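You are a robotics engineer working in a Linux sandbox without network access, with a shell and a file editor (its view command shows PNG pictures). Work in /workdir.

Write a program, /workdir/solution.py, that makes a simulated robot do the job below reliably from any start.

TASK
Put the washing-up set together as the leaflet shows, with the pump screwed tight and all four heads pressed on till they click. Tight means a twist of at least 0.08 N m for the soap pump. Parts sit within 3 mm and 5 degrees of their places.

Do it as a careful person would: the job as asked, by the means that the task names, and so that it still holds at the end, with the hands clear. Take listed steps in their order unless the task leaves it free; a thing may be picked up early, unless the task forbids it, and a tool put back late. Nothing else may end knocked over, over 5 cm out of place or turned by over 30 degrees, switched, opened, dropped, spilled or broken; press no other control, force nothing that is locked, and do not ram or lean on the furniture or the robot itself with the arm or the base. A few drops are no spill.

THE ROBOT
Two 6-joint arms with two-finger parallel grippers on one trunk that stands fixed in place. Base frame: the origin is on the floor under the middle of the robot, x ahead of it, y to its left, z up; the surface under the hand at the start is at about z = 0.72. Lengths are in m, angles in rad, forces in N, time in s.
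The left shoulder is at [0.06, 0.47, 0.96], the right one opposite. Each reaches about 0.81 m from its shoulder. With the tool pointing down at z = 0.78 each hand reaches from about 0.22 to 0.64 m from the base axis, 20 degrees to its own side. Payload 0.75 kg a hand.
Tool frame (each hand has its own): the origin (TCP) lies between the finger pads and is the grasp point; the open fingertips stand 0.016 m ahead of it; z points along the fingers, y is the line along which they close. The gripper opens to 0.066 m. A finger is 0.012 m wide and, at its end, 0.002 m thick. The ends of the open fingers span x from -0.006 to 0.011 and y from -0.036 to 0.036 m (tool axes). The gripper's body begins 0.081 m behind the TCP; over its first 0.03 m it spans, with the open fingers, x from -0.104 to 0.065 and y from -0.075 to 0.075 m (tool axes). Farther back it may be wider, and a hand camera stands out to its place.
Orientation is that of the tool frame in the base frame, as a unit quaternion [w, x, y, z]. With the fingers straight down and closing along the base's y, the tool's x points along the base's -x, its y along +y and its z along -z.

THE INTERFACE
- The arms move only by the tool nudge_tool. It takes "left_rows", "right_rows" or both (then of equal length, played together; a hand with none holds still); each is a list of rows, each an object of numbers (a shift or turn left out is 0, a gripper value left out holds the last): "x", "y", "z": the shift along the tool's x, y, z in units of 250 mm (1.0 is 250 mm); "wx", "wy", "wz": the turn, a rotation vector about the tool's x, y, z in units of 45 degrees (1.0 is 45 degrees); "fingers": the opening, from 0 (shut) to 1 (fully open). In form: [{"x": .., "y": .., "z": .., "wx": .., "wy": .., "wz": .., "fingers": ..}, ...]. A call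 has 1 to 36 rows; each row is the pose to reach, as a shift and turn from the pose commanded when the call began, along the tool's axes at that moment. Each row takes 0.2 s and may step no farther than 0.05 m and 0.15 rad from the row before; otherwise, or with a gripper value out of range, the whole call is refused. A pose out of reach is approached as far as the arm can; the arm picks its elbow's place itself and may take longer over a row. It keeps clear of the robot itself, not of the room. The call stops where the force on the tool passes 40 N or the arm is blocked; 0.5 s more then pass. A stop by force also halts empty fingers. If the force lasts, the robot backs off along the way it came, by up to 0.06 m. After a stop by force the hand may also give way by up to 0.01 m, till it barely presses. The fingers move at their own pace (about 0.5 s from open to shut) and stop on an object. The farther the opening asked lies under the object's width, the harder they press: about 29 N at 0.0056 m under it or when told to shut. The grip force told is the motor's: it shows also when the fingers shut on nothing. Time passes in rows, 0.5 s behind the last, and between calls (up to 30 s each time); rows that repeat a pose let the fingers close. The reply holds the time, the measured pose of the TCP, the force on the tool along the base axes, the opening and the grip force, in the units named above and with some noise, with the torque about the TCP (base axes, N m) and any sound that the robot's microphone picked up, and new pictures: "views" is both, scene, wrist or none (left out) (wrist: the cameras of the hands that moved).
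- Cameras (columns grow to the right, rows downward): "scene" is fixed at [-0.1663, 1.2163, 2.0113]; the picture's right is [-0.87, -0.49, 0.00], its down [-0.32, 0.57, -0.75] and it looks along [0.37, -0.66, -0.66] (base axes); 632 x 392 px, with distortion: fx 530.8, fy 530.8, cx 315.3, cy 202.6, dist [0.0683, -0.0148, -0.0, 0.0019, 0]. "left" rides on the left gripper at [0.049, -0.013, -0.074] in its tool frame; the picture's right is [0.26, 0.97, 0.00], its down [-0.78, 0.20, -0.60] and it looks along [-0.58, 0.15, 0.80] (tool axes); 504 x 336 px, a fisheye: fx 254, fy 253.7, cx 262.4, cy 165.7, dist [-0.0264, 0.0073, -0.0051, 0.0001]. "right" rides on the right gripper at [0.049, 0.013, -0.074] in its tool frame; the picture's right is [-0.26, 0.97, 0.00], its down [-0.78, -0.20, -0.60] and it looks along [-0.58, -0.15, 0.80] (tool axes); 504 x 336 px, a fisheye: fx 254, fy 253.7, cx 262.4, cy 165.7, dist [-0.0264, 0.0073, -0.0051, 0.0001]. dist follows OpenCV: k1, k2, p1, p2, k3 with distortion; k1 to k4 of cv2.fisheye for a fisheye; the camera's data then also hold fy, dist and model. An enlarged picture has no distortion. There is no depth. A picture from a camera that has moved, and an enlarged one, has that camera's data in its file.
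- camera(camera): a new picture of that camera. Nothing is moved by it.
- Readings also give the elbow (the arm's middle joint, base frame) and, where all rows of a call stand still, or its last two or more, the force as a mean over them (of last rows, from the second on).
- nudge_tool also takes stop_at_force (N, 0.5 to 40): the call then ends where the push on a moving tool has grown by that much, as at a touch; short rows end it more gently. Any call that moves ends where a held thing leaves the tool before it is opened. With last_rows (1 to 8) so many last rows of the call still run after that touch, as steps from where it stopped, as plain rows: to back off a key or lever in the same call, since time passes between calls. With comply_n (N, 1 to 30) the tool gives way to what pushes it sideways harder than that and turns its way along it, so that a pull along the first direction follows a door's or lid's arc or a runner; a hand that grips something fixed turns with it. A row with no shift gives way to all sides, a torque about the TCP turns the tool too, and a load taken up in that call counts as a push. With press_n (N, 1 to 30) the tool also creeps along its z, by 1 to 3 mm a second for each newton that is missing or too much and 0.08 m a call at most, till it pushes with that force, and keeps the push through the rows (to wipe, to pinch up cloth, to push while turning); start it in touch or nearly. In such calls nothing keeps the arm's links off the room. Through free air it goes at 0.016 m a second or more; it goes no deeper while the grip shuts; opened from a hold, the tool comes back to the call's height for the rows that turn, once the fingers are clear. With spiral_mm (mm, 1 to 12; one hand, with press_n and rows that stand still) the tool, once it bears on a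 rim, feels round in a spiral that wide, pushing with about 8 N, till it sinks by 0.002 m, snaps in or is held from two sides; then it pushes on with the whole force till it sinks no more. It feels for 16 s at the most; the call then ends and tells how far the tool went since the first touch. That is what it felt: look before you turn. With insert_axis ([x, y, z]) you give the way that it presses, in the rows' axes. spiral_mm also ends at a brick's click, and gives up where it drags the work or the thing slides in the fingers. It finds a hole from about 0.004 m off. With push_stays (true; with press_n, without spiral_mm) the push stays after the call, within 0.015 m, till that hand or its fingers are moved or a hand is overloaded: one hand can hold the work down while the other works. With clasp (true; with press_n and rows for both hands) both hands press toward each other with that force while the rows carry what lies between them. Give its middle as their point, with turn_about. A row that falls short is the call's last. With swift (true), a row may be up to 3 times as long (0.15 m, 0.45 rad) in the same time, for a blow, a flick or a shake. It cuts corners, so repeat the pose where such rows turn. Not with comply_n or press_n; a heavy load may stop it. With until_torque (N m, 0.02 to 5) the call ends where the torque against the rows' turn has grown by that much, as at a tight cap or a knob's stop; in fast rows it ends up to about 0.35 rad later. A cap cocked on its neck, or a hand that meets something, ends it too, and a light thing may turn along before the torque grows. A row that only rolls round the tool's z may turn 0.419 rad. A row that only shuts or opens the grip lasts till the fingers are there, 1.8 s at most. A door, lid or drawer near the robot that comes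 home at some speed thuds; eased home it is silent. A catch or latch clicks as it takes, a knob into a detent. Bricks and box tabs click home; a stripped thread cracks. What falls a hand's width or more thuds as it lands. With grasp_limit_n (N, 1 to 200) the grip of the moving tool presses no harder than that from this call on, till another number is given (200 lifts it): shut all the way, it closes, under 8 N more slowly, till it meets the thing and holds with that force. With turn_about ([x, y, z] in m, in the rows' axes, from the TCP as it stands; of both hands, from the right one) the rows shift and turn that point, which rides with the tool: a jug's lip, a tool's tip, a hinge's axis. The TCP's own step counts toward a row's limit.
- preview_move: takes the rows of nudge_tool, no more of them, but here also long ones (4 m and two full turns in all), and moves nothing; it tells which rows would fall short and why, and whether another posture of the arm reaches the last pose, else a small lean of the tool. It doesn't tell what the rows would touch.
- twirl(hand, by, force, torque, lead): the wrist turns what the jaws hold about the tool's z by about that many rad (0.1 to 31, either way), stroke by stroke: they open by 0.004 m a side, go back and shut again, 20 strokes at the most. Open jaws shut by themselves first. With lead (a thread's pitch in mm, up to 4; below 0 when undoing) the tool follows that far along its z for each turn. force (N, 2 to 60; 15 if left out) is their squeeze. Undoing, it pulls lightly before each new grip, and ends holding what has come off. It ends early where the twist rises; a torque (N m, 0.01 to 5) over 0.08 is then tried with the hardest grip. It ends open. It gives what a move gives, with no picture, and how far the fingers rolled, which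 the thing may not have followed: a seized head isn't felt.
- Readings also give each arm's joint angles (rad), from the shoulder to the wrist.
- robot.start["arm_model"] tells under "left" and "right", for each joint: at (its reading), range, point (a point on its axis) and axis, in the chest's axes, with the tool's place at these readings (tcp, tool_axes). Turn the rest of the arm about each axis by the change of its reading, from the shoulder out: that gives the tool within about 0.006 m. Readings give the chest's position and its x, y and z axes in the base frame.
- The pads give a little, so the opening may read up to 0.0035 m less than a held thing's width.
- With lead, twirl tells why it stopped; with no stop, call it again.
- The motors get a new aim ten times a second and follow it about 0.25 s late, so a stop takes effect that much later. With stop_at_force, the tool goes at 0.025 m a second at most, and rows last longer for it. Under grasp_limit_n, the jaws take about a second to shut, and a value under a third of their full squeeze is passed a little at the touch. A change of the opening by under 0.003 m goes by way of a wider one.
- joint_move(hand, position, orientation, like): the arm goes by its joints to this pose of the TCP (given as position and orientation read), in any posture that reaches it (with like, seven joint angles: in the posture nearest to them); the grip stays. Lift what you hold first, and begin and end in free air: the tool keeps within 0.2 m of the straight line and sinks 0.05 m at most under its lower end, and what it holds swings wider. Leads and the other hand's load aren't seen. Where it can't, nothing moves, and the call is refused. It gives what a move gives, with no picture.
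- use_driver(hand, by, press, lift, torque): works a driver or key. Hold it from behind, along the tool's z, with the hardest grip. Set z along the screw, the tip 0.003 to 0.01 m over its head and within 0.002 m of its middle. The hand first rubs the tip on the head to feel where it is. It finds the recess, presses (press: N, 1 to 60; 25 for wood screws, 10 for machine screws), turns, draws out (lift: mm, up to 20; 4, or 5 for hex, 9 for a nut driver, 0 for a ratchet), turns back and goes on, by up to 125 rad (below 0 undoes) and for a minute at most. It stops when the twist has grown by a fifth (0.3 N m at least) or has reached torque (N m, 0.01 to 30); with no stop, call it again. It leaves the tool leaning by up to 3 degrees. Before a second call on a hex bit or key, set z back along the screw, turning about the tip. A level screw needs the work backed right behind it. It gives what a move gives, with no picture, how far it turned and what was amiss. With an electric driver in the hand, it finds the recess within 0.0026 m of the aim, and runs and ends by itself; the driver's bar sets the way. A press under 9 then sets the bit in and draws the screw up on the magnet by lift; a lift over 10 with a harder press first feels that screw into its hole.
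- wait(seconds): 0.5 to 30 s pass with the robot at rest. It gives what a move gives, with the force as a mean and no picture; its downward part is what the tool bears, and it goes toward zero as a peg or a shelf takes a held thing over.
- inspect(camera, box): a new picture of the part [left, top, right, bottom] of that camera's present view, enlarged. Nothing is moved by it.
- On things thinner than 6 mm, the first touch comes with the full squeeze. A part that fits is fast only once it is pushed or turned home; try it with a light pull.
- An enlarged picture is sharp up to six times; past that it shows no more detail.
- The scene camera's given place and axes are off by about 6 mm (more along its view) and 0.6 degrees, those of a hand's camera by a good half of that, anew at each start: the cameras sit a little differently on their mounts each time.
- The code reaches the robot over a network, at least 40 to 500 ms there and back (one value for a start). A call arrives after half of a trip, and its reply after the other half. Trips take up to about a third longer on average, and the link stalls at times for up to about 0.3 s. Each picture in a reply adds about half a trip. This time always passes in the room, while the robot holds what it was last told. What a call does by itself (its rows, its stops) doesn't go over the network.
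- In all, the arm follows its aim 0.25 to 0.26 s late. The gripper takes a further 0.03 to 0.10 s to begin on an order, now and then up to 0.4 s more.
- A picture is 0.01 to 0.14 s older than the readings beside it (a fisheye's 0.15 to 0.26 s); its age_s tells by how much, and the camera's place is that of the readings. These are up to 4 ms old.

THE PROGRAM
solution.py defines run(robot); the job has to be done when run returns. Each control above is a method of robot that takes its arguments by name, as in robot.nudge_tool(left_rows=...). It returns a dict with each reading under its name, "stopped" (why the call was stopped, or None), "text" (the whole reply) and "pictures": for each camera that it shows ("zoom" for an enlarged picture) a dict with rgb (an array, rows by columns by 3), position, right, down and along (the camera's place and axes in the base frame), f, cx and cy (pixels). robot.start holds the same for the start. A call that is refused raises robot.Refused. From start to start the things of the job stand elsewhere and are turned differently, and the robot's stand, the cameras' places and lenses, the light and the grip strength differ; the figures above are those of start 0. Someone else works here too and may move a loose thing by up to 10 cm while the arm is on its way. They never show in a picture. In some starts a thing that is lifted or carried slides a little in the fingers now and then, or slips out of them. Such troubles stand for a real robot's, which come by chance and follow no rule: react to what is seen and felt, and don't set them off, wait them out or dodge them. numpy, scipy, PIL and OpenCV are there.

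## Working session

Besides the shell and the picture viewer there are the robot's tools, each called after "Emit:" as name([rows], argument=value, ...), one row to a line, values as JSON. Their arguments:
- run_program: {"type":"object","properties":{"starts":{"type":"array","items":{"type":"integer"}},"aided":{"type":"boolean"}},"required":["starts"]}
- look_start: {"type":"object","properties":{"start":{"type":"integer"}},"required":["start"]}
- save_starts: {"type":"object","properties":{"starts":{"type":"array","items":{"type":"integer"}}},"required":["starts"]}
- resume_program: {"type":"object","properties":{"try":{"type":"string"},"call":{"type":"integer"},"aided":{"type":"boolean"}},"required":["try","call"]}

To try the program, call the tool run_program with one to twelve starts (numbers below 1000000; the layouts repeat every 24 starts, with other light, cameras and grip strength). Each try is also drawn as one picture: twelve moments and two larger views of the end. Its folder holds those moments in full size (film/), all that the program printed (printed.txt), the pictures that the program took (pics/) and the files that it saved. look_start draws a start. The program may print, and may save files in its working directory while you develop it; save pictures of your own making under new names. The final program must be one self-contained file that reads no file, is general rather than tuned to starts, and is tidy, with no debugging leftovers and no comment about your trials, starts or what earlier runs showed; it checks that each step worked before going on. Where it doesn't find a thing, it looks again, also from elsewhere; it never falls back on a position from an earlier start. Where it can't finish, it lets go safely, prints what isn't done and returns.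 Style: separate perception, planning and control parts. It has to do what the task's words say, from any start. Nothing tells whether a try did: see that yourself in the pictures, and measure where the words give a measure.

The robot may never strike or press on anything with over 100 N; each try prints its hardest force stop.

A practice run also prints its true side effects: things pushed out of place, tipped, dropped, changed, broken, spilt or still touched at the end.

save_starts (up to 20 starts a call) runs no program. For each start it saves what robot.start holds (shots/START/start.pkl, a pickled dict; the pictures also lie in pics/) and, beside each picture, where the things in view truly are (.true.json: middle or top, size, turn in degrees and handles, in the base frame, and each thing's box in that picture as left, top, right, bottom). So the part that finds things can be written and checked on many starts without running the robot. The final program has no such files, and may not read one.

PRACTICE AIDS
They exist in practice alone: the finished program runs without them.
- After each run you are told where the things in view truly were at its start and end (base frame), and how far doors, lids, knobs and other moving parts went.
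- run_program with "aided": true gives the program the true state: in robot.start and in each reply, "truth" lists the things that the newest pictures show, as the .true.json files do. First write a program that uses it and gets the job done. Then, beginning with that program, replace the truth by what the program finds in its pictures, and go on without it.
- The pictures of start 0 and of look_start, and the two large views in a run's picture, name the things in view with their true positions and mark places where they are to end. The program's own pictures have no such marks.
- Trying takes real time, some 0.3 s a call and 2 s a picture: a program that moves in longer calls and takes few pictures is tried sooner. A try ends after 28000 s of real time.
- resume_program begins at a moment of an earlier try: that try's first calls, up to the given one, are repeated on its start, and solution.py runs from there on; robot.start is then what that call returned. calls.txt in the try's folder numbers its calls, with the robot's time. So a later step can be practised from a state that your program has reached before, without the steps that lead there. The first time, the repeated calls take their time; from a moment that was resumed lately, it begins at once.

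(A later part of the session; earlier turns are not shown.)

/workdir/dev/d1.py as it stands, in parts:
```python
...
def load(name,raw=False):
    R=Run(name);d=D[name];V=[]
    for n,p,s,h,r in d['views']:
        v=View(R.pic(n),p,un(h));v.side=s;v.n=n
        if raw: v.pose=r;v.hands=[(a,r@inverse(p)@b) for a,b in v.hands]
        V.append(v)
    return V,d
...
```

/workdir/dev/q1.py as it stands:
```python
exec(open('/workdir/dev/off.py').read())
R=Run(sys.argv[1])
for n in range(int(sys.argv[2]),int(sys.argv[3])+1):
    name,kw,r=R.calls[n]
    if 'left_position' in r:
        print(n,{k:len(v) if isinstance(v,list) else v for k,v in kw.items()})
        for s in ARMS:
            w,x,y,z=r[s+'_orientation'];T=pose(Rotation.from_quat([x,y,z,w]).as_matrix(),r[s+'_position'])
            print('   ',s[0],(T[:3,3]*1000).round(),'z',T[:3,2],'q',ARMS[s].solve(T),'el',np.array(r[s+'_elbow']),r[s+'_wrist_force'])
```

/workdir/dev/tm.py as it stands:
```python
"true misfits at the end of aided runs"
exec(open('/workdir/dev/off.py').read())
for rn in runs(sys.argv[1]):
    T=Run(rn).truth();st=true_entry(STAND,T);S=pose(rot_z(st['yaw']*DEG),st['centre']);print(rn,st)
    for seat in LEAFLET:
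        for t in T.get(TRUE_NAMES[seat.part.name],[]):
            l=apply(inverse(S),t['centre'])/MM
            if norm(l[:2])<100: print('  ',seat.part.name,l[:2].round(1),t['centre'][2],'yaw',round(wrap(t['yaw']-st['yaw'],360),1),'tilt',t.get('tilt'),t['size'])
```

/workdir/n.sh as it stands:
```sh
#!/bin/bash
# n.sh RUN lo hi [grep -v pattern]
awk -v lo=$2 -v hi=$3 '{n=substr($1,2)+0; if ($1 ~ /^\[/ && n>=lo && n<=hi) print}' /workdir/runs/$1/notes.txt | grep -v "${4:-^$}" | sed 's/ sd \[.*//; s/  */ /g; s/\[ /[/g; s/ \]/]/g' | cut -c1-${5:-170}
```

Emit:
resume_program(try="020_start0", call=375, aided=true)

```text
start 0: the program ran to its end; ended at 1398 s after 364 calls; force stops 0; side effects: none; picture: runs/026_start0/film.png
truly, at the start (base frame, m): stone sink stand middle [0.373, 0.003, 0.748], turned 129.0 degrees; white sponge holder middle [0.66, 0.41, 0.76], turned 174.0 degrees; green divider middle [0.493, 0.225, 0.768], turned -90.0 degrees; green divider middle [0.552, 0.225, 0.768], turned -90.0 degrees; green soap dispenser middle [0.376, 0.419, 0.744], turned 6.0 degrees; pink sponge block middle [0.37, 0.311, 0.762], turned 104.0 degrees; blue scouring block middle [0.621, 0.326, 0.771], turned 25.0 degrees; teal tipped brush handle middle [0.695, -0.385, 0.784], turned -90.0 degrees; orange tipped brush handle middle [0.695, -0.225, 0.784], turned -90.0 degrees; purple tipped brush handle middle [0.695, -0.305, 0.784], turned -90.0 degrees; soap pump middle [0.562, 0.457, 0.736], turned 17.0 degrees; pump head middle [0.595, 0.152, 0.73], turned -121.0 degrees; teal bottle brush head middle [0.538, -0.256, 0.764], turned 35.0 degrees; orange pot brush head middle [0.556, -0.471, 0.745], turned 179.0 degrees;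 purple sponge head middle [0.395, -0.287, 0.739], turned 77.0 degrees; beech drying board middle [0.6, 0.295, 0.749], turned -90.0 degrees
truly, at the end (base frame, m): stone sink stand middle [0.345, 0.028, 0.748], turned 117.0 degrees; white sponge holder middle [0.369, 0.04, 0.763], turned 117.0 degrees; green divider middle [0.374, 0.03, 0.775], turned 27.0 degrees; green divider middle [0.356, 0.065, 0.775], turned -153.0 degrees; green soap dispenser middle [0.387, 0.004, 0.786], turned -62.0 degrees; pink sponge block middle [0.367, 0.049, 0.778], turned 118.0 degrees; blue scouring block middle [0.35, 0.083, 0.778], turned -63.0 degrees; teal tipped brush handle middle [0.695, -0.385, 0.784], turned -90.0 degrees; orange tipped brush handle middle [0.695, -0.225, 0.784], turned -90.0 degrees; purple tipped brush handle middle [0.695, -0.305, 0.784], turned -90.0 degrees; soap pump middle [0.387, 0.004, 0.807], turned 95.0 degrees; pump head middle [0.398, 0.005, 0.864], turned 95.0 degrees; teal bottle brush head middle [0.538, -0.256, 0.764], turned 35.0 degrees; orange pot brush head middle [0.556, -0.471, 0.745], turned 179.0 degrees; purple sponge head middle [0.395, -0.287, 0.739], turned 77.0 degrees; walnut drying board middle [0.6, -0.305, 0.737], turned -90.0 degrees
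Not done: holder on stand, divider 1 on holder, divider 2 on holder, dispenser on holder, pump on dispenser, pump head on pump, blue block on holder, pink block on holder, teal handle on stand, orange handle on stand, purple handle on stand, teal head on teal handle, orange head on orange handle, purple head on purple handle.
calls 739 real 548 in calls 501 cpu 48
```

```bash
cd /workdir && ./n.sh 026_start0 440 760 "see\|line\|view" 150 | head -150; python dev/tm.py '026*'
```

```text
[440] swing 2.6 lag 0.31 M 0.0 [386.55 5.69 851.5] [8.0, -9.8, -0.3]
[441] grip left 0.0 -> 30.0 15.9
[442] swing 2.25 lag 0.41 M 0.06 [386.2 5.79 851.62] [0.2, 1.0, -0.6]
[443] swing 1.89 lag 0.12 M 0.04 [386.18 5.79 851.64] [0.8, -0.8, -0.1]
[444] swing 1.54 lag 0.49 M 0.05 [385.87 5.5 850.98] [9.1, -13.2, 3.8]
[445] swing 1.19 lag 0.41 M -0.03 [385.57 6.01 850.94] [-6.1, 8.7, -0.1]
[446] swing 0.83 lag 0.47 M 0.03 [385.47 5.91 850.85] [2.0, -4.6, 0.9]
[447] swing 0.48 lag 0.55 M 0.0 [385.27 6.21 850.65] [-5.3, 8.3, -0.1]
[448] swing 0.13 lag 0.43 M 0.0 [385.37 6.4 850.46] [-7.5, 8.4, -0.4]
[449] swing -0.23 lag 0.62 M 0.03 [385.58 6.71 850.43] [-4.8, 6.6, -0.5]
[450] swing -0.58 lag 0.62 M 0.05 [386.07 6.11 850.04] [-2.7, 3.8, 0.4]
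[451] swing -0.93 lag 0.61 M 0.07 [386.27 6.21 849.95] [-1.5, 3.5, 0.2]
[452] swing -1.29 lag 0.41 M 0.04 [386.38 6.31 849.84] [-0.7, 0.8, 2.5]
[453] swing -1.64 lag 0.44 M 0.06 [386.57 6.01 849.65] [0.1, 0.1, 3.2]
[454] swing -1.99 lag 0.6 M 0.05 [386.67 5.91 849.36] [-8.0, 11.9, 0.8]
[455] swing -2.35 lag 0.27 M 0.07 [386.87 5.51 848.98] [9.8, -13.4, 7.8]
[456] swing -2.7 lag 0.32 M 0.02 [386.57 5.41 848.97] [2.7, -3.1, 3.0]
[457] grip left 45.0 -> 44.7 0.1
[460] swing 2.72 lag 0.01 M 0.0 [386.25 4.51 864.27] [4.2, -5.3, -2.0]
[464] lower to 0.5 h 0.6 lat [-0.14 -0.23 0.]
[465] swing 2.6 lag 0.15 M -0.02 [386.26 5.54 849.29] [-7.8, 10.7, -1.7]
[466] grip left 0.0 -> 30.0 15.9
[467] swing 2.25 lag 0.12 M 0.01 [386.36 5.12 849.23] [1.7, -1.3, 0.4]
[468] swing 1.89 lag 0.15 M 0.02 [386.36 5.12 849.13] [2.0, -3.8, 0.6]
[469] swing 1.54 lag 0.13 M 0.01 [386.46 5.01 848.55] [-4.6, 6.7, 0.3]
[470] swing 1.19 lag 0.26 M 0.02 [386.26 5.41 848.53] [-5.3, 7.6, 1.3]
[471] swing 0.83 lag 0.33 M 0.05 [386.16 5.41 848.33] [-3.3, 4.8, -0.3]
[472] swing 0.48 lag -0.11 M 0.04 [386.26 5.31 848.04] [-3.3, 4.4, 1.3]
[473] swing 0.13 lag 0.17 M 0.08 [386.36 5.51 848.03] [-1.4, 3.6, 1.9]
[474] swing -0.23 lag 0.59 M 0.14 [386.36 5.51 847.84] [-1.6, 2.8, 1.4]
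[475] grip left 0.0 -> 29.7 28.8
[476] swing -0.25 lag 0.5 M 0.09 [386.46 5.51 847.84] [-2.3, 2.1, 2.5]
[477] swing -0.27 lag 0.57 M 0.14 [386.46 5.51 847.84] [-0.4, 2.0, 3.1]
[478] swing -0.29 lag 0.58 M 0.12 [386.46 5.51 847.84] [-1.6, 3.0, 2.0]
[479] swing -0.31 lag 0.66 M 0.14 [386.46 5.51 847.84] [-2.8, 3.5, 3.1]
[480] swing -0.33 lag 0.71 M 0.17 [386.46 5.51 847.84] [-1.9, 1.9, 2.8]
[481] swing -0.35 lag 0.88 M 0.11 [386.46 5.51 847.84] [-2.2, 1.9, 2.3]
[482] swing -0.37 lag 1.05 M 0.16 [386.46 5.51 847.74] [-2.8, 3.0, 2.4]
[483] swing -0.39 lag 0.74 M 0.17 [386.46 5.51 847.74] [-1.4, 3.3, 2.3]
[484] grip left 45.0 -> 44.7 0.0
[485] grip left 39.0 -> 38.7 0.1
[490] TIGHT [0.2 -0. -0.3] [0.1 0.2 0.] [1.4 2. 0.1] [0. -0.4 -10.1]
[490] PLAN dispenser exact 0.4 l p[0 0 73] a10 t10
[493] lower to 41.3 h 41.87 lat [-1.17 0.59 -0.15]
[496] lower to 0.0 h 0.91 lat [-0.46 0.77 -0.15]
[498] grip left 0.0 -> 47.4 29.1
[506] lower to 8.0 h 1.56 lat [-2.17 3.74 -0.01]
[517] lower to 0.3 h 0.64 lat [-0.39 0.27 0.]
[518] grip left 56.0 -> 55.5 0.1
[521] FITTED dispenser [-1.1 0.7 -0.1] [1.5 -0.6 -0.1]
[521] STATE pump head cpu 7 real 232
[526] FIND pump head 2 0.36 [606 145 720] tilt 0 yaw -124 true-err [2. -2. -0.] tilt 0 yaw -121.0
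[526] PLAN pump head exact none
[526] PLAN pump head aside 2.2 l p[0 0 12] a30 t30
[526] ROUTE left 24 2.54
[529] lower to 30.8 h 30.8 lat [-1.47 -0.57 0.04]
[532] lower to 0.0 h 0.24 lat [1.22 0.95 -0.31]
[534] grip left 0.0 -> 20.4 29.1
[538] ROUTE left 32 1.09
[543] lower to 5.0 h 4.22 lat [-0.37 0.66 0.]
[547] CAUGHT to -40.0 h -1.14 lat [-0.79 -0.9 0.]
[548] grip left 29.5 -> 29.1 0.0
[553] FIND pump head 2 0.36 [492 355 728] tilt 0 yaw 41 true-err [4. -0. -1.] tilt 0 yaw 42.0
[553] PLAN pump head exact 1.3 l p[0 0 12] a10 t9
[556] lower to 21.56 h 22.09 lat [-0.01 -0.09 0.01]
[558] lower to 0.0 h 0.34 lat [-0.48 0.19 -0.02]
[560] grip left 0.0 -> 20.1 28.8
[574] lower to 15.0 h 13.27 lat [-0.18 0.47 0.]
[578] lower to 6.0 h 5.97 lat [0.48 0.87 -0.01]
[581] CAUGHT to 0.0 h 3.88 lat [0.04 0.67 -0.]
[582] TEXT nudge_tool None ['heard: snap']
[583] grip left 29.5 -> 29.4 0.2
[584] PRESSED
[586] FITTED pump head [-0.6 0.4 0.1] [0.1 0.3 -3.6]
[586] STATE blue block cpu 27 real 341
[591] FIND blue block 2 0.62 [626 323 729] tilt 0 yaw 24 true-err [4. -2. 0.] tilt 0 yaw 25.0
[591] PLAN blue block exact 0.4 l p[0 0 72] a10 t10
[594] lower to 26.88 h 25.96 lat [1.2 0.5 0.23]
[596] lower to 0.0 h 0.14 lat [-0.93 0.62 -0.11]
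[598] grip left 0.0 -> 45.0 28.8
[611] lower to 83.0 h 81.24 lat [0.85 0.84 -0.01]
[613] lower to 74.0 h 73.52 lat [-0.81 -2.02 0.01]
[615] lower to 63.0 h 61.99 lat [1.1 1.32 -0.01]
[619] lower to 54.0 h 54.21 lat [-0.87 0.02 0.01]
[623] lower to 8.0 h 7.69 lat [0.57 -1.77 0.]
[632] lower to 0.3 h 0.16 lat [0.83 0.04 -0.]
[633] grip left 54.0 -> 54.0 0.2
[636] FITTED blue block [0. -1.7 0.3] [0.6 0.3 -0.7]
[636] STATE pink block cpu 33 real 402
[641] FIND pink block 2 0.59 [375 311 720] tilt 0 yaw 104 true-err [5. 0. 0.] tilt 0 yaw 104.0
[641] PLAN pink block exact 0.2 l p[0 0 72] a0 t1
[644] lower to 25.0 h 23.95 lat [0.31 -0.55 0.01]
[646] lower to 0.0 h 0.54 lat [-0.42 0.59 -0.01]
[648] grip left 0.0 -> 45.0 29.5
[659] lower to 93.0 h 93.97 lat [-2.24 -0.07 0.01]
[663] lower to 84.0 h 82.32 lat [0.61 -0.88 0.]
[663] lower to 83.0 h 82.32 lat [0.55 -0.84 0.]
[667] lower to 74.0 h 74.43 lat [0.52 -0.13 -0.]
[668] lower to 63.0 h 62.93 lat [0.41 -0.06 -0.]
[671] lower to 54.0 h 54.14 lat [0.27 0.15 -0.]
[675] lower to 8.0 h 7.81 lat [-0.57 -0.81 0.01]
[680] lower to 0.3 h 1.04 lat [0.18 0.97 -0.01]
[681] grip left 54.0 -> 54.0 0.1
[684] FITTED pink block [3.2 0.6 -0.2] [1.6 -2.2 -1.4]
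[684] PLAN pink block exact 0.4 l p[0 0 72] a0 t3
[688] lower to 25.0 h 24.77 lat [0.87 0.48 -0.04]
[690] lower to 0.0 h -0.14 lat [-0.74 -1. 0.06]
[692] grip left 0.0 -> 45.0 28.6
[700] lower to 8.0 h 1.1 lat [-0.5 -1.98 0.]
[705] lower to 0.3 h -0.21 lat [-0.29 0.65 -0.]
[706] grip left 54.0 -> 54.0 0.2
[709] FITTED pink block [3.5 -0.9 -0.3] [1.4 -0.3 -0.2]
[709] PLAN pink block exact 0.4 l p[0 0 72] a0 t2
[713] lower to 25.0 h 25.53 lat [-0.93 -1.44 0.01]
[715] lower to 0.0 h 0.21 lat [0.93 -1.5 0.05]
[717] grip left 0.0 -> 45.0 29.2
[725] lower to 8.0 h 1.53 lat [4.89 -1.52 -0.03]
[733] lower to 0.3 h -0.03 lat [-0.17 -0.34 0.]
[734] grip left 54.0 -> 54.0 0.1
[737] FITTED pink block [0.2 -1.7 0.1] [0.6 0.5 0.3]
026_start0 {'name': 'stone sink stand', 'centre': [0.345, 0.028, 0.748], 'size': [0.2, 0.14, 0.055], 'yaw': 117.0, 'tilt': 0, 'foot_top_z': [0.72, 0.775]}
   holder [ -0.2 -26.8] 0.763 yaw 0.0 tilt 0 [0.136, 0.06, 0.062]
   divider 1 [-11.4 -26.7] 0.775 yaw -90.0 tilt 0 [0.053, 0.003, 0.078]
   divider 1 [ 28.  -26.6] 0.775 yaw 90.0 tilt 0 [0.053, 0.003, 0.078]
   divider 2 [-11.4 -26.7] 0.775 yaw -90.0 tilt 0 [0.053, 0.003, 0.078]
   divider 2 [ 28.  -26.6] 0.775 yaw 90.0 tilt 0 [0.053, 0.003, 0.078]
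   dispenser [-40.5 -26.5] 0.786 yaw -179.0 tilt 0 [0.048, 0.048, 0.101]
   pump [-40.5 -26.5] 0.807 yaw -22.0 tilt 0 [0.031, 0.031, 0.115]
   pump head [-44.6 -36.8] 0.864 yaw -22.0 tilt 1 [0.022, 0.043, 0.02]
   blue block [ 46.7 -29.4] 0.778 yaw -180.0 tilt 0 [0.029, 0.046, 0.085]
   pink block [  8.7 -29.1] 0.778 yaw 1.0 tilt 0 [0.029, 0.046, 0.085]
```

View /workdir/runs/026_start0/film.png

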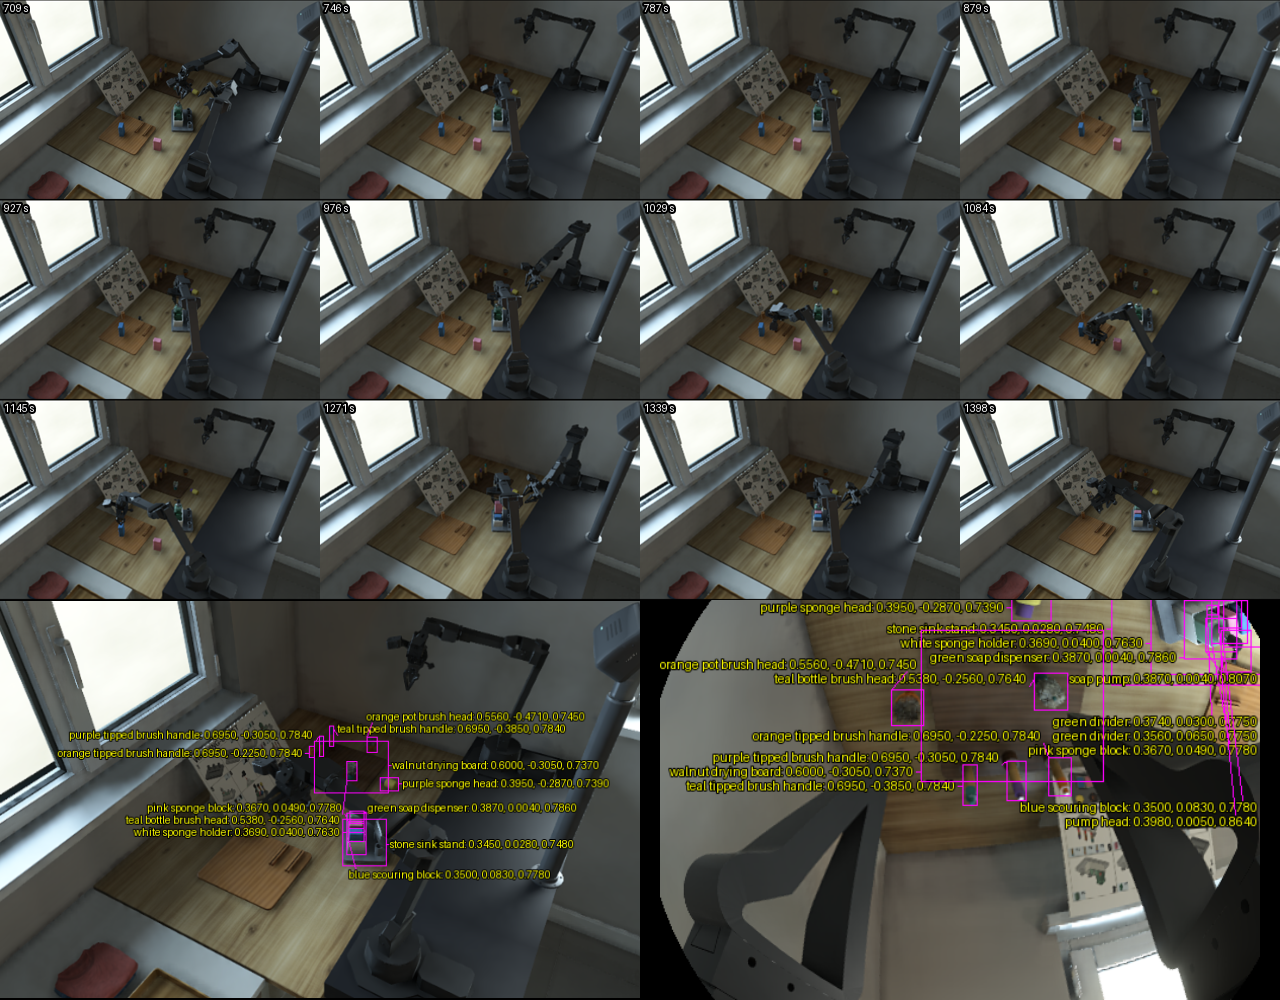

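```bash
cd /workdir && cat dev/harness.py | head -70; cat > dev/q2.py <<'E'
import sys, pickle
L = pickle.load(open(f'/workdir/runs/{sys.argv[1]}/log.pkl', 'rb'))
lo, hi = int(sys.argv[2]), int(sys.argv[3]); names = sys.argv[4:]
last = None
for e in L:
    if e[0] == 'call' and lo <= e[1] <= hi and e[4].get('truth'):
        s = ' | '.join(f"{t['name'][-9:]} {t['centre']} y{t.get('yaw')} t{t.get('tilt')}" for n in names for t in e[4]['truth'] if n in t['name'])
        if s != last: print(e[1], s)
        last = s
E
python dev/q2.py 026_start0 375 760 dispenser 'soap pump' 'pump head' | cut -c1-170; python dev/q2.py 024_start0 435 760 dispenser 'soap pump'| cut -c1-170
```

```text
# ---------------------------------------------------------------- dev harness
import pickle, time, traceback, copy
cv2.setNumThreads(1)
np.set_printoptions(precision=2, suppress=True, linewidth=200)
LOG = []; NOTES = []; T0 = time.time()
def note(*a):
    NOTES.append(f"[{REC.n if 'REC' in globals() else 0}] " + ' '.join(str(np.round(x, 2)) if isinstance(x, (float, np.floating, np.ndarray)) else str(x) for x in a))
def tw(t): return np.r_[t[:3] / MM, t[3:] / DEG]
class Recorder:
    def __init__(s, robot):
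        s.robot = robot; s.start = robot.start; s.Refused = robot.Refused; s.n = 0; s.truth = {}; s.spent = 0
        s.keep('start', {}, robot.start)
    def keep(s, name, kw, r):
        r2 = dict(r); r2['pictures'] = {k: {a: b for a, b in p.items() if a != 'rgb'} for k, p in (r.get('pictures') or {}).items()}
        LOG.append(('call', s.n, name, kw, r2))
        seen = {}
        for t in r.get('truth') or []: seen.setdefault(t['name'], []).append(t)
        for k, v in seen.items():
            if len(v) >= len(s.truth.get(k, [])): s.truth[k] = v
        extra = [l for l in r.get('text', '').split('\n') if l and not l.startswith(('stops so', 'left_', 'right_', 'time_s', 'chest', 'left joints', 'right joints'))]
        if name not in ('inspect', 'start') and (extra or r.get('stopped')): note('TEXT', name, r.get('stopped'), extra)
    def __getattr__(s, name):
        def call(**kw):
            t = time.time(); r = getattr(s.robot, name)(**kw); s.spent += time.time() - t
            s.n += 1; s.keep(name, kw, r); return r
        return call
SHAPE_NAMES = {id(p.shape): p.name for p in THINGS}
SHAPE_NAMES.update({id(FINGERS[1]): 'f+', id(FINGERS[-1]): 'f-', id(OPEN_FINGERTIPS): 'tips', **{id(a.body): s for s, a in ARMS.items()}})
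def named(l): return [(SHAPE_NAMES[id(s)], p.astype(np.float32)) for s, p in l]
_follow = Eyes.follow
def follow(self, view, name, shape, blockers, *a, **k):
    b = self.world.belief
    e = dict(n=REC.n, name=name, shape=SHAPE_NAMES[id(shape)], cam=view.pose, guess=b.pose(name), cov=b.doubt(name, 'picture'), hands=named(view.hands), blockers=named(blockers), side=b.nodes['picture'].parent.split()[0])
    fit = _follow(self, view, name, shape, blockers, *a, **k)
    e.update(pose=fit.pose, q=fit.quality, after=b.pose(name), cam2=view.pose, joints=dict(self.world.joints), info=fit.information, twist=fit.twist); LOG.append(('fit', e))
    note('  see', e['side'][0], name, 'q', fit.quality, 'sur', fit.surprise, 'd', tw(twist_between(e['guess'], fit.pose)), 'sd', tw(np.sqrt(np.diag(e['cov']))).round(1))
    return fit
Eyes.follow = follow
TRUE_NAMES = {'stand': 'stone sink stand', 'holder': 'white sponge holder', 'divider 1': 'green divider', 'divider 2': 'green divider', 'dispenser': 'green soap dispenser', 'pump': 'soap pump', 'pump head': 'pump head', 'blue block': 'blue scouring block', 'pink block': 'pink sponge block', 'teal head': 'teal bottle brush head', 'orange head': 'orange pot brush head', 'purple head': 'purple sponge head', 'beech board': 'beech drying board', 'walnut board': 'walnut drying board', **{c + ' handle': c + ' tipped brush handle' for c in SOCKETS}}
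def true_entry(part, truth=None):
    l = sorted((truth or REC.truth).get(TRUE_NAMES[part.name], []), key=lambda t: t['centre'][0])
    return (l[-1] if part.name == 'divider 2' else l[0]) if l else None
def true_upright(part):
    t = true_entry(part)
    if 'board' in part.name: return shift(*t['centre'][:2], TABLE)
    P = pose(rot_z(t['yaw'] * DEG), t['centre']) @ shift(*-part.shape.middle)
    if part is STAND: P[2, 3] = TABLE
    return P
def run(robot):
    global REC
    REC = Recorder(robot)
    try: main(REC)
    except Exception: note(traceback.format_exc()); print(traceback.format_exc()[-200:])
    finally:
        pickle.dump(LOG, open('log.pkl', 'wb')); open('notes.txt', 'w').write('\n'.join(NOTES) + '\n')
        print('calls', REC.n, 'real', round(time.time() - T0), 'in calls', round(REC.spent), 'cpu', round(time.process_time()))
376 dispenser [0.388, 0.007, 0.786] y-63.0 t0 | soap pump [0.388, 0.007, 0.816] y88.0 t0 | pump head [0.595, 0.152, 0.73] y-121.0 t0
390 dispenser [0.388, 0.007, 0.787] y-63.0 t0 | soap pump [0.389, 0.007, 0.816] y87.0 t0 | pump head [0.595, 0.152, 0.73] y-121.0 t0
391 dispenser [0.389, 0.007, 0.787] y-66.0 t0 | soap pump [0.389, 0.007, 0.816] y67.0 t0 | pump head [0.595, 0.152, 0.73] y-121.0 t0
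392 dispenser [0.389, 0.007, 0.787] y-66.0 t0 | soap pump [0.389, 0.007, 0.816] y47.0 t0 | pump head [0.595, 0.152, 0.73] y-121.0 t0
393 dispenser [0.389, 0.007, 0.787] y-67.0 t0 | soap pump [0.389, 0.007, 0.815] y27.0 t1 | pump head [0.595, 0.152, 0.73] y-121.0 t0
394 dispenser [0.388, 0.007, 0.787] y-67.0 t1 | soap pump [0.389, 0.007, 0.815] y7.0 t1 | pump head [0.595, 0.152, 0.73] y-121.0 t0
395 dispenser [0.388, 0.007, 0.787] y-68.0 t1 | soap pump [0.389, 0.007, 0.815] y-14.0 t1 | pump head [0.595, 0.152, 0.73] y-121.0 t0
396 dispenser [0.389, 0.007, 0.787] y-68.0 t1 | soap pump [0.389, 0.006, 0.815] y-34.0 t1 | pump head [0.595, 0.152, 0.73] y-121.0 t0
397 dispenser [0.388, 0.007, 0.787] y-68.0 t1 | soap pump [0.388, 0.006, 0.815] y-55.0 t1 | pump head [0.595, 0.152, 0.73] y-121.0 t0
398 dispenser [0.388, 0.007, 0.787] y-68.0 t1 | soap pump [0.388, 0.006, 0.815] y-75.0 t1 | pump head [0.595, 0.152, 0.73] y-121.0 t0
399 dispenser [0.388, 0.006, 0.787] y-68.0 t1 | soap pump [0.388, 0.006, 0.815] y-95.0 t1 | pump head [0.595, 0.152, 0.73] y-121.0 t0
400 dispenser [0.388, 0.006, 0.787] y-69.0 t1 | soap pump [0.388, 0.006, 0.815] y-115.0 t1 | pump head [0.595, 0.152, 0.73] y-121.0 t0
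401 dispenser [0.388, 0.006, 0.787] y-69.0 t1 | soap pump [0.387, 0.006, 0.814] y-135.0 t1 | pump head [0.595, 0.152, 0.73] y-121.0 t0
402 dispenser [0.388, 0.006, 0.786] y-69.0 t0 | soap pump [0.388, 0.006, 0.814] y-156.0 t0 | pump head [0.595, 0.152, 0.73] y-121.0 t0
403 dispenser [0.388, 0.007, 0.786] y-70.0 t0 | soap pump [0.388, 0.007, 0.814] y-176.0 t0 | pump head [0.595, 0.152, 0.73] y-121.0 t0
404 dispenser [0.388, 0.007, 0.786] y-71.0 t0 | soap pump [0.388, 0.007, 0.813] y164.0 t0 | pump head [0.595, 0.152, 0.73] y-121.0 t0
405 dispenser [0.388, 0.007, 0.786] y-71.0 t0 | soap pump [0.388, 0.007, 0.813] y143.0 t0 | pump head [0.595, 0.152, 0.73] y-121.0 t0
415 dispenser [0.387, 0.006, 0.787] y-71.0 t0 | soap pump [0.387, 0.006, 0.813] y143.0 t0 | pump head [0.595, 0.152, 0.73] y-121.0 t0
416 dispenser [0.386, 0.006, 0.789] y-72.0 t0 | soap pump [0.386, 0.006, 0.815] y123.0 t0 | pump head [0.595, 0.152, 0.73] y-121.0 t0
417 dispenser [0.386, 0.006, 0.788] y-72.0 t0 | soap pump [0.386, 0.006, 0.814] y102.0 t0 | pump head [0.595, 0.152, 0.73] y-121.0 t0
418 dispenser [0.386, 0.006, 0.787] y-71.0 t0 | soap pump [0.386, 0.006, 0.813] y82.0 t0 | pump head [0.595, 0.152, 0.73] y-121.0 t0
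419 dispenser [0.386, 0.007, 0.787] y-70.0 t1 | soap pump [0.385, 0.007, 0.813] y62.0 t0 | pump head [0.595, 0.152, 0.73] y-121.0 t0
420 dispenser [0.386, 0.007, 0.787] y-69.0 t1 | soap pump [0.386, 0.008, 0.813] y41.0 t1 | pump head [0.595, 0.152, 0.73] y-121.0 t0
421 dispenser [0.386, 0.008, 0.787] y-68.0 t1 | soap pump [0.386, 0.008, 0.813] y21.0 t1 | pump head [0.595, 0.152, 0.73] y-121.0 t0
422 dispenser [0.386, 0.007, 0.787] y-69.0 t1 | soap pump [0.386, 0.008, 0.813] y0.0 t1 | pump head [0.595, 0.152, 0.73] y-121.0 t0
423 dispenser [0.386, 0.007, 0.787] y-69.0 t1 | soap pump [0.386, 0.008, 0.812] y-20.0 t1 | pump head [0.595, 0.152, 0.73] y-121.0 t0
424 dispenser [0.385, 0.007, 0.787] y-69.0 t1 | soap pump [0.385, 0.008, 0.812] y-40.0 t1 | pump head [0.595, 0.152, 0.73] y-121.0 t0
425 dispenser [0.385, 0.008, 0.788] y-67.0 t1 | soap pump [0.386, 0.008, 0.813] y-61.0 t1 | pump head [0.595, 0.152, 0.73] y-121.0 t0
426 dispenser [0.385, 0.008, 0.787] y-67.0 t1 | soap pump [0.386, 0.008, 0.812] y-81.0 t1 | pump head [0.595, 0.152, 0.73] y-121.0 t0
427 dispenser [0.386, 0.007, 0.787] y-67.0 t1 | soap pump [0.386, 0.008, 0.812] y-101.0 t1 | pump head [0.595, 0.152, 0.73] y-121.0 t0
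428 dispenser [0.386, 0.007, 0.787] y-67.0 t1 | soap pump [0.386, 0.007, 0.812] y-122.0 t1 | pump head [0.595, 0.152, 0.73] y-121.0 t0
429 dispenser [0.386, 0.007, 0.787] y-67.0 t1 | soap pump [0.386, 0.007, 0.811] y-142.0 t1 | pump head [0.595, 0.152, 0.73] y-121.0 t0
430 dispenser [0.386, 0.007, 0.787] y-67.0 t1 | soap pump [0.386, 0.006, 0.811] y-162.0 t1 | pump head [0.595, 0.152, 0.73] y-121.0 t0
431 dispenser [0.385, 0.007, 0.786] y-67.0 t0 | soap pump [0.385, 0.007, 0.811] y-162.0 t0 | pump head [0.595, 0.152, 0.73] y-121.0 t0
441 dispenser [0.385, 0.007, 0.787] y-67.0 t0 | soap pump [0.385, 0.007, 0.811] y-162.0 t0 | pump head [0.595, 0.152, 0.73] y-121.0 t0
442 dispenser [0.385, 0.007, 0.787] y-70.0 t0 | soap pump [0.385, 0.007, 0.811] y178.0 t0 | pump head [0.595, 0.152, 0.73] y-121.0 t0
443 dispenser [0.385, 0.007, 0.787] y-71.0 t0 | soap pump [0.386, 0.007, 0.811] y158.0 t0 | pump head [0.595, 0.152, 0.73] y-121.0 t0
444 dispenser [0.385, 0.006, 0.786] y-71.0 t0 | soap pump [0.385, 0.006, 0.81] y137.0 t0 | pump head [0.595, 0.152, 0.73] y-121.0 t0
445 dispenser [0.385, 0.006, 0.787] y-71.0 t0 | soap pump [0.385, 0.006, 0.81] y117.0 t0 | pump head [0.595, 0.152, 0.73] y-121.0 t0
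446 dispenser [0.385, 0.006, 0.787] y-71.0 t0 | soap pump [0.385, 0.006, 0.81] y97.0 t0 | pump head [0.595, 0.152, 0.73] y-121.0 t0
447 dispenser [0.385, 0.006, 0.787] y-71.0 t0 | soap pump [0.385, 0.006, 0.81] y77.0 t0 | pump head [0.595, 0.152, 0.73] y-121.0 t0
448 dispenser [0.385, 0.006, 0.787] y-72.0 t0 | soap pump [0.385, 0.006, 0.81] y56.0 t0 | pump head [0.595, 0.152, 0.73] y-121.0 t0
449 dispenser [0.385, 0.006, 0.787] y-72.0 t0 | soap pump [0.385, 0.006, 0.81] y36.0 t0 | pump head [0.595, 0.152, 0.73] y-121.0 t0
450 dispenser [0.385, 0.006, 0.787] y-72.0 t0 | soap pump [0.385, 0.006, 0.809] y16.0 t0 | pump head [0.595, 0.152, 0.73] y-121.0 t0
451 dispenser [0.385, 0.006, 0.787] y-72.0 t0 | soap pump [0.385, 0.006, 0.809] y-4.0 t0 | pump head [0.595, 0.152, 0.73] y-121.0 t0
452 dispenser [0.385, 0.006, 0.787] y-71.0 t0 | soap pump [0.385, 0.006, 0.809] y-24.0 t0 | pump head [0.595, 0.152, 0.73] y-121.0 t0
453 dispenser [0.385, 0.006, 0.787] y-71.0 t0 | soap pump [0.385, 0.006, 0.809] y-45.0 t0 | pump head [0.595, 0.152, 0.73] y-121.0 t0
454 dispenser [0.385, 0.006, 0.786] y-71.0 t0 | soap pump [0.385, 0.006, 0.809] y-65.0 t0 | pump head [0.595, 0.152, 0.73] y-121.0 t0
455 dispenser [0.385, 0.006, 0.786] y-71.0 t0 | soap pump [0.385, 0.006, 0.808] y-85.0 t0 | pump head [0.595, 0.152, 0.73] y-121.0 t0
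456 dispenser [0.385, 0.006, 0.786] y-71.0 t0 | soap pump [0.385, 0.006, 0.808] y-105.0 t0 | pump head [0.595, 0.152, 0.73] y-121.0 t0
466 dispenser [0.385, 0.006, 0.787] y-71.0 t0 | soap pump [0.385, 0.006, 0.808] y-105.0 t0 | pump head [0.595, 0.152, 0.73] y-121.0 t0
467 dispenser [0.386, 0.006, 0.786] y-72.0 t0 | soap pump [0.386, 0.006, 0.808] y-125.0 t0 | pump head [0.595, 0.152, 0.73] y-121.0 t0
468 dispenser [0.386, 0.006, 0.786] y-72.0 t0 | soap pump [0.386, 0.006, 0.808] y-145.0 t0 | pump head [0.595, 0.152, 0.73] y-121.0 t0
469 dispenser [0.386, 0.006, 0.786] y-72.0 t0 | soap pump [0.386, 0.006, 0.808] y-166.0 t0 | pump head [0.595, 0.152, 0.73] y-121.0 t0
470 dispenser [0.385, 0.006, 0.787] y-72.0 t0 | soap pump [0.385, 0.006, 0.808] y175.0 t0 | pump head [0.595, 0.152, 0.73] y-121.0 t0
471 dispenser [0.385, 0.006, 0.786] y-72.0 t0 | soap pump [0.385, 0.006, 0.807] y154.0 t0 | pump head [0.595, 0.152, 0.73] y-121.0 t0
472 dispenser [0.385, 0.006, 0.786] y-72.0 t0 | soap pump [0.385, 0.006, 0.807] y134.0 t0 | pump head [0.595, 0.152, 0.73] y-121.0 t0
473 dispenser [0.385, 0.006, 0.786] y-72.0 t0 | soap pump [0.385, 0.006, 0.807] y114.0 t0 | pump head [0.595, 0.152, 0.73] y-121.0 t0
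474 dispenser [0.385, 0.006, 0.786] y-72.0 t0 | soap pump [0.385, 0.006, 0.807] y94.0 t0 | pump head [0.595, 0.152, 0.73] y-121.0 t0
476 dispenser [0.385, 0.006, 0.786] y-72.0 t0 | soap pump [0.385, 0.006, 0.807] y93.0 t0 | pump head [0.595, 0.152, 0.73] y-121.0 t0
477 dispenser [0.385, 0.006, 0.786] y-72.0 t0 | soap pump [0.385, 0.006, 0.807] y92.0 t0 | pump head [0.595, 0.152, 0.73] y-121.0 t0
478 dispenser [0.385, 0.006, 0.786] y-72.0 t0 | soap pump [0.385, 0.006, 0.807] y91.0 t0 | pump head [0.595, 0.152, 0.73] y-121.0 t0
479 dispenser [0.385, 0.006, 0.786] y-72.0 t0 | soap pump [0.385, 0.006, 0.807] y90.0 t0 | pump head [0.595, 0.152, 0.73] y-121.0 t0
480 dispenser [0.385, 0.006, 0.786] y-72.0 t0 | soap pump [0.385, 0.006, 0.807] y89.0 t0 | pump head [0.595, 0.152, 0.73] y-121.0 t0
481 dispenser [0.385, 0.006, 0.786] y-72.0 t0 | soap pump [0.385, 0.006, 0.807] y88.0 t0 | pump head [0.595, 0.152, 0.73] y-121.0 t0
482 dispenser [0.385, 0.006, 0.786] y-72.0 t0 | soap pump [0.385, 0.006, 0.807] y87.0 t0 | pump head [0.595, 0.152, 0.73] y-121.0 t0
483 dispenser [0.385, 0.006, 0.786] y-72.0 t0 | soap pump [0.385, 0.006, 0.807] y85.0 t0 | pump head [0.595, 0.152, 0.73] y-121.0 t0
484 dispenser [0.385, 0.006, 0.786] y-72.0 t0 | soap pump [0.385, 0.006, 0.807] y86.0 t0 | pump head [0.595, 0.152, 0.73] y-121.0 t0
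498 dispenser [0.386, 0.006, 0.786] y-71.0 t0 | soap pump [0.386, 0.006, 0.807] y86.0 t0 | pump head [0.595, 0.152, 0.73] y-121.0 t0
501 dispenser [0.389, 0.005, 0.787] y-62.0 t1 | soap pump [0.389, 0.005, 0.807] y95.0 t1 | pump head [0.595, 0.152, 0.73] y-121.0 t0
502 dispenser [0.389, 0.005, 0.787] y-62.0 t1 | soap pump [0.388, 0.005, 0.807] y95.0 t1 | pump head [0.595, 0.152, 0.73] y-121.0 t0
503 dispenser [0.388, 0.005, 0.787] y-62.0 t1 | soap pump [0.388, 0.005, 0.808] y95.0 t1 | pump head [0.595, 0.152, 0.73] y-121.0 t0
505 dispenser [0.388, 0.005, 0.789] y-62.0 t1 | soap pump [0.388, 0.005, 0.809] y95.0 t1 | pump head [0.595, 0.152, 0.73] y-121.0 t0
509 dispenser [0.386, 0.004, 0.789] y-63.0 t1 | soap pump [0.386, 0.004, 0.809] y94.0 t1 | pump head [0.595, 0.152, 0.73] y-121.0 t0
510 dispenser [0.386, 0.006, 0.792] y-63.0 t1 | soap pump [0.386, 0.007, 0.813] y94.0 t1 | pump head [0.595, 0.152, 0.73] y-121.0 t0
511 dispenser [0.388, 0.005, 0.794] y-63.0 t1 | soap pump [0.388, 0.006, 0.814] y94.0 t1 | pump head [0.595, 0.152, 0.73] y-121.0 t0
512 dispenser [0.387, 0.007, 0.792] y-63.0 t1 | soap pump [0.387, 0.007, 0.812] y94.0 t1 | pump head [0.595, 0.152, 0.73] y-121.0 t0
513 dispenser [0.389, 0.005, 0.792] y-63.0 t1 | soap pump [0.389, 0.006, 0.812] y94.0 t1 | pump head [0.595, 0.152, 0.73] y-121.0 t0
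514 dispenser [0.387, 0.007, 0.791] y-63.0 t1 | soap pump [0.387, 0.007, 0.811] y94.0 t1 | pump head [0.595, 0.152, 0.73] y-121.0 t0
515 dispenser [0.387, 0.004, 0.791] y-63.0 t1 | soap pump [0.386, 0.005, 0.812] y94.0 t1 | pump head [0.595, 0.152, 0.73] y-121.0 t0
516 dispenser [0.386, 0.005, 0.789] y-63.0 t1 | soap pump [0.386, 0.005, 0.81] y94.0 t1 | pump head [0.595, 0.152, 0.73] y-121.0 t0
517 dispenser [0.387, 0.005, 0.788] y-64.0 t1 | soap pump [0.387, 0.006, 0.808] y94.0 t1 | pump head [0.595, 0.152, 0.73] y-121.0 t0
518 dispenser [0.388, 0.005, 0.786] y-64.0 t0 | soap pump [0.388, 0.005, 0.807] y94.0 t0 | pump head [0.595, 0.152, 0.73] y-121.0 t0
531 dispenser [0.388, 0.005, 0.786] y-64.0 t0 | soap pump [0.388, 0.005, 0.807] y94.0 t0 | pump head [0.597, 0.152, 0.73] y-122.0 t0
534 dispenser [0.388, 0.005, 0.786] y-64.0 t0 | soap pump [0.388, 0.005, 0.807] y94.0 t0 | pump head [0.597, 0.152, 0.73] y-141.0 t8
535 dispenser [0.388, 0.005, 0.786] y-64.0 t0 | soap pump [0.388, 0.005, 0.807] y94.0 t0 | pump head [0.597, 0.151, 0.747] y-141.0 t8
536 dispenser [0.388, 0.005, 0.786] y-64.0 t0 | soap pump [0.388, 0.005, 0.807] y94.0 t0 | pump head [0.596, 0.152, 0.771] y-141.0 t8
539 dispenser [0.388, 0.005, 0.786] y-64.0 t0 | soap pump [0.388, 0.005, 0.807] y94.0 t0 | pump head [0.495, 0.346, 0.773] y42.0 t8
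541 dispenser [0.388, 0.005, 0.786] y-64.0 t0 | soap pump [0.388, 0.005, 0.807] y94.0 t0 | pump head [0.492, 0.347, 0.762] y42.0 t8
542 dispenser [0.388, 0.005, 0.786] y-64.0 t0 | soap pump [0.388, 0.005, 0.807] y94.0 t0 | pump head [0.493, 0.347, 0.752] y42.0 t8
543 dispenser [0.388, 0.005, 0.786] y-64.0 t0 | soap pump [0.388, 0.005, 0.807] y94.0 t0 | pump head [0.494, 0.346, 0.744] y42.0 t8
544 dispenser [0.388, 0.005, 0.786] y-64.0 t0 | soap pump [0.388, 0.005, 0.807] y94.0 t0 | pump head [0.493, 0.347, 0.741] y42.0 t8
545 dispenser [0.388, 0.005, 0.786] y-64.0 t0 | soap pump [0.388, 0.005, 0.807] y94.0 t0 | pump head [0.493, 0.347, 0.739] y42.0 t8
546 dispenser [0.388, 0.005, 0.786] y-64.0 t0 | soap pump [0.388, 0.005, 0.807] y94.0 t0 | pump head [0.494, 0.347, 0.739] y41.0 t8
547 dispenser [0.388, 0.005, 0.786] y-64.0 t0 | soap pump [0.388, 0.005, 0.807] y94.0 t0 | pump head [0.494, 0.347, 0.739] y41.0 t5
548 dispenser [0.388, 0.005, 0.786] y-64.0 t0 | soap pump [0.388, 0.005, 0.807] y94.0 t0 | pump head [0.494, 0.348, 0.739] y42.0 t0
560 dispenser [0.388, 0.005, 0.786] y-64.0 t0 | soap pump [0.388, 0.005, 0.807] y94.0 t0 | pump head [0.493, 0.342, 0.74] y22.0 t3
561 dispenser [0.388, 0.005, 0.786] y-64.0 t0 | soap pump [0.388, 0.005, 0.807] y94.0 t0 | pump head [0.496, 0.34, 0.761] y22.0 t4
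562 dispenser [0.388, 0.005, 0.786] y-64.0 t0 | soap pump [0.388, 0.005, 0.807] y94.0 t0 | pump head [0.491, 0.341, 0.778] y22.0 t2
564 dispenser [0.388, 0.005, 0.786] y-64.0 t0 | soap pump [0.388, 0.005, 0.807] y94.0 t0 | pump head [0.491, 0.341, 0.779] y22.0 t2
565 dispenser [0.388, 0.005, 0.786] y-64.0 t0 | soap pump [0.388, 0.005, 0.807] y94.0 t0 | pump head [0.4, 0.008, 0.894] y95.0 t1
566 dispenser [0.388, 0.005, 0.786] y-64.0 t0 | soap pump [0.388, 0.005, 0.807] y94.0 t0 | pump head [0.4, 0.007, 0.894] y95.0 t1
569 dispenser [0.388, 0.005, 0.786] y-64.0 t0 | soap pump [0.388, 0.005, 0.807] y94.0 t0 | pump head [0.401, 0.007, 0.894] y95.0 t1
571 dispenser [0.388, 0.005, 0.786] y-64.0 t0 | soap pump [0.388, 0.005, 0.807] y94.0 t0 | pump head [0.4, 0.006, 0.881] y95.0 t1
572 dispenser [0.388, 0.005, 0.786] y-64.0 t0 | soap pump [0.388, 0.005, 0.807] y94.0 t0 | pump head [0.4, 0.006, 0.88] y95.0 t1
573 dispenser [0.388, 0.005, 0.786] y-64.0 t0 | soap pump [0.388, 0.005, 0.807] y94.0 t0 | pump head [0.401, 0.006, 0.88] y95.0 t0
574 dispenser [0.388, 0.005, 0.786] y-64.0 t0 | soap pump [0.388, 0.005, 0.807] y94.0 t0 | pump head [0.399, 0.005, 0.877] y95.0 t0
575 dispenser [0.388, 0.005, 0.786] y-64.0 t0 | soap pump [0.388, 0.005, 0.807] y94.0 t0 | pump head [0.398, 0.004, 0.875] y95.0 t1
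576 dispenser [0.387, 0.004, 0.787] y-64.0 t0 | soap pump [0.387, 0.004, 0.807] y94.0 t0 | pump head [0.398, 0.005, 0.873] y95.0 t1
577 dispenser [0.387, 0.004, 0.787] y-64.0 t0 | soap pump [0.388, 0.004, 0.807] y94.0 t0 | pump head [0.398, 0.005, 0.872] y95.0 t1
578 dispenser [0.387, 0.004, 0.787] y-64.0 t0 | soap pump [0.388, 0.004, 0.807] y94.0 t0 | pump head [0.398, 0.005, 0.87] y94.0 t1
579 dispenser [0.387, 0.004, 0.786] y-64.0 t0 | soap pump [0.387, 0.004, 0.807] y94.0 t0 | pump head [0.398, 0.005, 0.869] y95.0 t1
580 dispenser [0.388, 0.004, 0.787] y-64.0 t0 | soap pump [0.388, 0.004, 0.807] y94.0 t0 | pump head [0.399, 0.005, 0.868] y95.0 t1
581 dispenser [0.388, 0.004, 0.786] y-63.0 t0 | soap pump [0.388, 0.004, 0.807] y94.0 t0 | pump head [0.398, 0.005, 0.868] y95.0 t1
582 dispenser [0.388, 0.004, 0.786] y-63.0 t0 | soap pump [0.388, 0.004, 0.807] y94.0 t0 | pump head [0.398, 0.005, 0.864] y94.0 t1
583 dispenser [0.388, 0.005, 0.787] y-63.0 t0 | soap pump [0.388, 0.005, 0.807] y94.0 t0 | pump head [0.398, 0.006, 0.864] y94.0 t1
584 dispenser [0.388, 0.004, 0.786] y-63.0 t0 | soap pump [0.388, 0.004, 0.807] y95.0 t0 | pump head [0.398, 0.005, 0.864] y95.0 t1
703 dispenser [0.387, 0.004, 0.786] y-62.0 t0 | soap pump [0.387, 0.004, 0.807] y95.0 t0 | pump head [0.398, 0.005, 0.864] y95.0 t1
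435 dispenser [0.387, 0.007, 0.786] y-71.0 t0 | soap pump [0.387, 0.007, 0.809] y-39.0 t0
436 dispenser [0.387, 0.007, 0.786] y-71.0 t0 | soap pump [0.387, 0.007, 0.809] y-72.0 t0
437 dispenser [0.387, 0.007, 0.786] y-71.0 t0 | soap pump [0.387, 0.007, 0.808] y-106.0 t0
446 dispenser [0.386, 0.007, 0.787] y-71.0 t0 | soap pump [0.386, 0.007, 0.808] y-139.0 t0
447 dispenser [0.386, 0.007, 0.787] y-71.0 t1 | soap pump [0.386, 0.007, 0.808] y-173.0 t1
448 dispenser [0.387, 0.007, 0.787] y-71.0 t0 | soap pump [0.386, 0.007, 0.808] y154.0 t0
449 dispenser [0.387, 0.008, 0.787] y-69.0 t1 | soap pump [0.387, 0.008, 0.808] y121.0 t1
450 dispenser [0.386, 0.007, 0.787] y-72.0 t0 | soap pump [0.386, 0.007, 0.807] y95.0 t0
451 dispenser [0.386, 0.006, 0.787] y-72.0 t0 | soap pump [0.386, 0.006, 0.807] y82.0 t0
452 dispenser [0.386, 0.006, 0.786] y-72.0 t0 | soap pump [0.386, 0.006, 0.807] y83.0 t0
468 dispenser [0.387, 0.006, 0.787] y-72.0 t0 | soap pump [0.387, 0.006, 0.807] y83.0 t0
469 dispenser [0.386, 0.006, 0.787] y-72.0 t0 | soap pump [0.386, 0.006, 0.808] y83.0 t0
470 dispenser [0.386, 0.006, 0.788] y-72.0 t0 | soap pump [0.386, 0.006, 0.808] y83.0 t0
472 dispenser [0.386, 0.006, 0.79] y-72.0 t0 | soap pump [0.386, 0.006, 0.81] y83.0 t0
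474 dispenser [0.386, 0.005, 0.793] y-72.0 t0 | soap pump [0.386, 0.005, 0.813] y83.0 t0
478 dispenser [0.387, 0.006, 0.793] y-64.0 t0 | soap pump [0.387, 0.006, 0.814] y91.0 t0
479 dispenser [0.388, 0.005, 0.794] y-63.0 t1 | soap pump [0.388, 0.005, 0.814] y91.0 t1
480 dispenser [0.387, 0.005, 0.792] y-63.0 t1 | soap pump [0.387, 0.005, 0.813] y92.0 t1
481 dispenser [0.387, 0.005, 0.791] y-64.0 t1 | soap pump [0.387, 0.005, 0.811] y91.0 t1
482 dispenser [0.385, 0.007, 0.814] y-64.0 t0 | soap pump [0.385, 0.007, 0.834] y91.0 t0
483 dispenser [0.386, 0.005, 0.838] y-64.0 t1 | soap pump [0.386, 0.005, 0.858] y91.0 t1
484 dispenser [0.387, 0.006, 0.862] y-64.0 t1 | soap pump [0.387, 0.006, 0.882] y91.0 t1
485 dispenser [0.386, 0.005, 0.883] y-64.0 t1 | soap pump [0.386, 0.005, 0.904] y91.0 t1
```

```bash
cd /workdir && python dev/q1.py 026_start0 534 534 | cut -c1-200; python dev/q1.py 026_start0 560 560 | cut -c1-200; ./n.sh 026_start0 550 590 "line\|lower\|view" 150 | grep "see"; cat show.py | head -40; python show.py 026_start0 4 0.6 555-586
```

```text
534 {'left_rows': 3}
    l [601. 152. 740.] z [ 0.14 -0.49 -0.86] q [0.4  1.07 0.99 0.58 0.81 1.91] el [0.33 0.36 1.05] [-12.7, 5.1, 4.3]
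    r [ 402. -401. 1109.] z [ 0.19  0.06 -0.98] q [ 0.19 -0.16  1.6   0.02  1.5  -0.01] el [ 0.07 -0.47  1.27] [1.4, -0.1, -0.7]
560 {'left_rows': 3}
    l [490. 352. 752.] z [-0.05 -0.16 -0.99] q [ 0.2   0.67  1.68  0.22  0.83 -1.5 ] el [0.29 0.43 1.16] [-5.8, 0.8, 3.1]
    r [ 402. -401. 1110.] z [ 0.2   0.06 -0.98] q [ 0.19 -0.16  1.6   0.02  1.5  -0.01] el [ 0.07 -0.47  1.27] [0.6, -0.9, 0.5]
[553] see l pump head q 0.63 sur 1.68 d [-0.33 -0.89 -1.26 0.75 0.96 0.89]
[555] see l pump head q 0.75 sur 0.96 d [-0.12 -0.42 -0.38 0.45 0.11 -0.26]
[559] see l pump head q 0.75 sur 0.34 d [0.01 -0.01 0.31 -0.42 -0.28 -0.09]
[563] see l pump head q 0.7 sur 5.86 d [1.04 -4.79 1.22 -1.04 -2.89 1.64]
[564] see l pump head q 0.7 sur 0.59 d [0.12 -0.26 -0.2 -0.22 -0.36 0.35]
[566] see l pump head q 0.72 sur 0.22 d [0.08 0.02 -0.22 0.2 0.16 0.03]
[568] see r pump q 0.65 sur 1.66 d [0.74 -0.62 -0.33 0.67 -0.47 0.09]
[568] see r pump head q 0.46 sur 1.92 d [-0.35 0.54 -0.04 1.09 0.68 0.26]
[570] see r pump q 0.63 sur 2.75 d [-0.56 1.39 -0.28 0.05 -0.05 0.15]
[570] see r pump head q 0.57 sur 1.15 d [0.37 -0.37 0.06 -0.24 0.23 0.34]
[585] see l pump q 0.7 sur 8.09 d [-1.28 -0.87 0.45 -0.12 0.17 0.06]
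[585] see l pump head q 0.56 sur 1.72 d [-0.05 -0.24 -0.71 -0.17 -0.21 -2.5]
[586] see r pump q 0.64 sur 6.14 d [-0.17 -0.86 -0.15 -0.04 -0.01 0.09]
[586] see r pump head q 0.64 sur 5.48 d [0.04 0.17 0.66 -0.24 0.01 -0.96]
exec(open('/workdir/dev/off.py').read())
R=Run(sys.argv[1]);cols=int(sys.argv[2]);sc=float(sys.argv[3]);N=[]
for a in sys.argv[4:]:
    lo,_,hi=a.partition('-');N+=[n for n in R.shots if int(lo)<=n<=int(hi or lo)]
mont([shot(R,n,max(sc,1)) for n in N],'/workdir/tmp/a.png',cols,min(sc,1))
```

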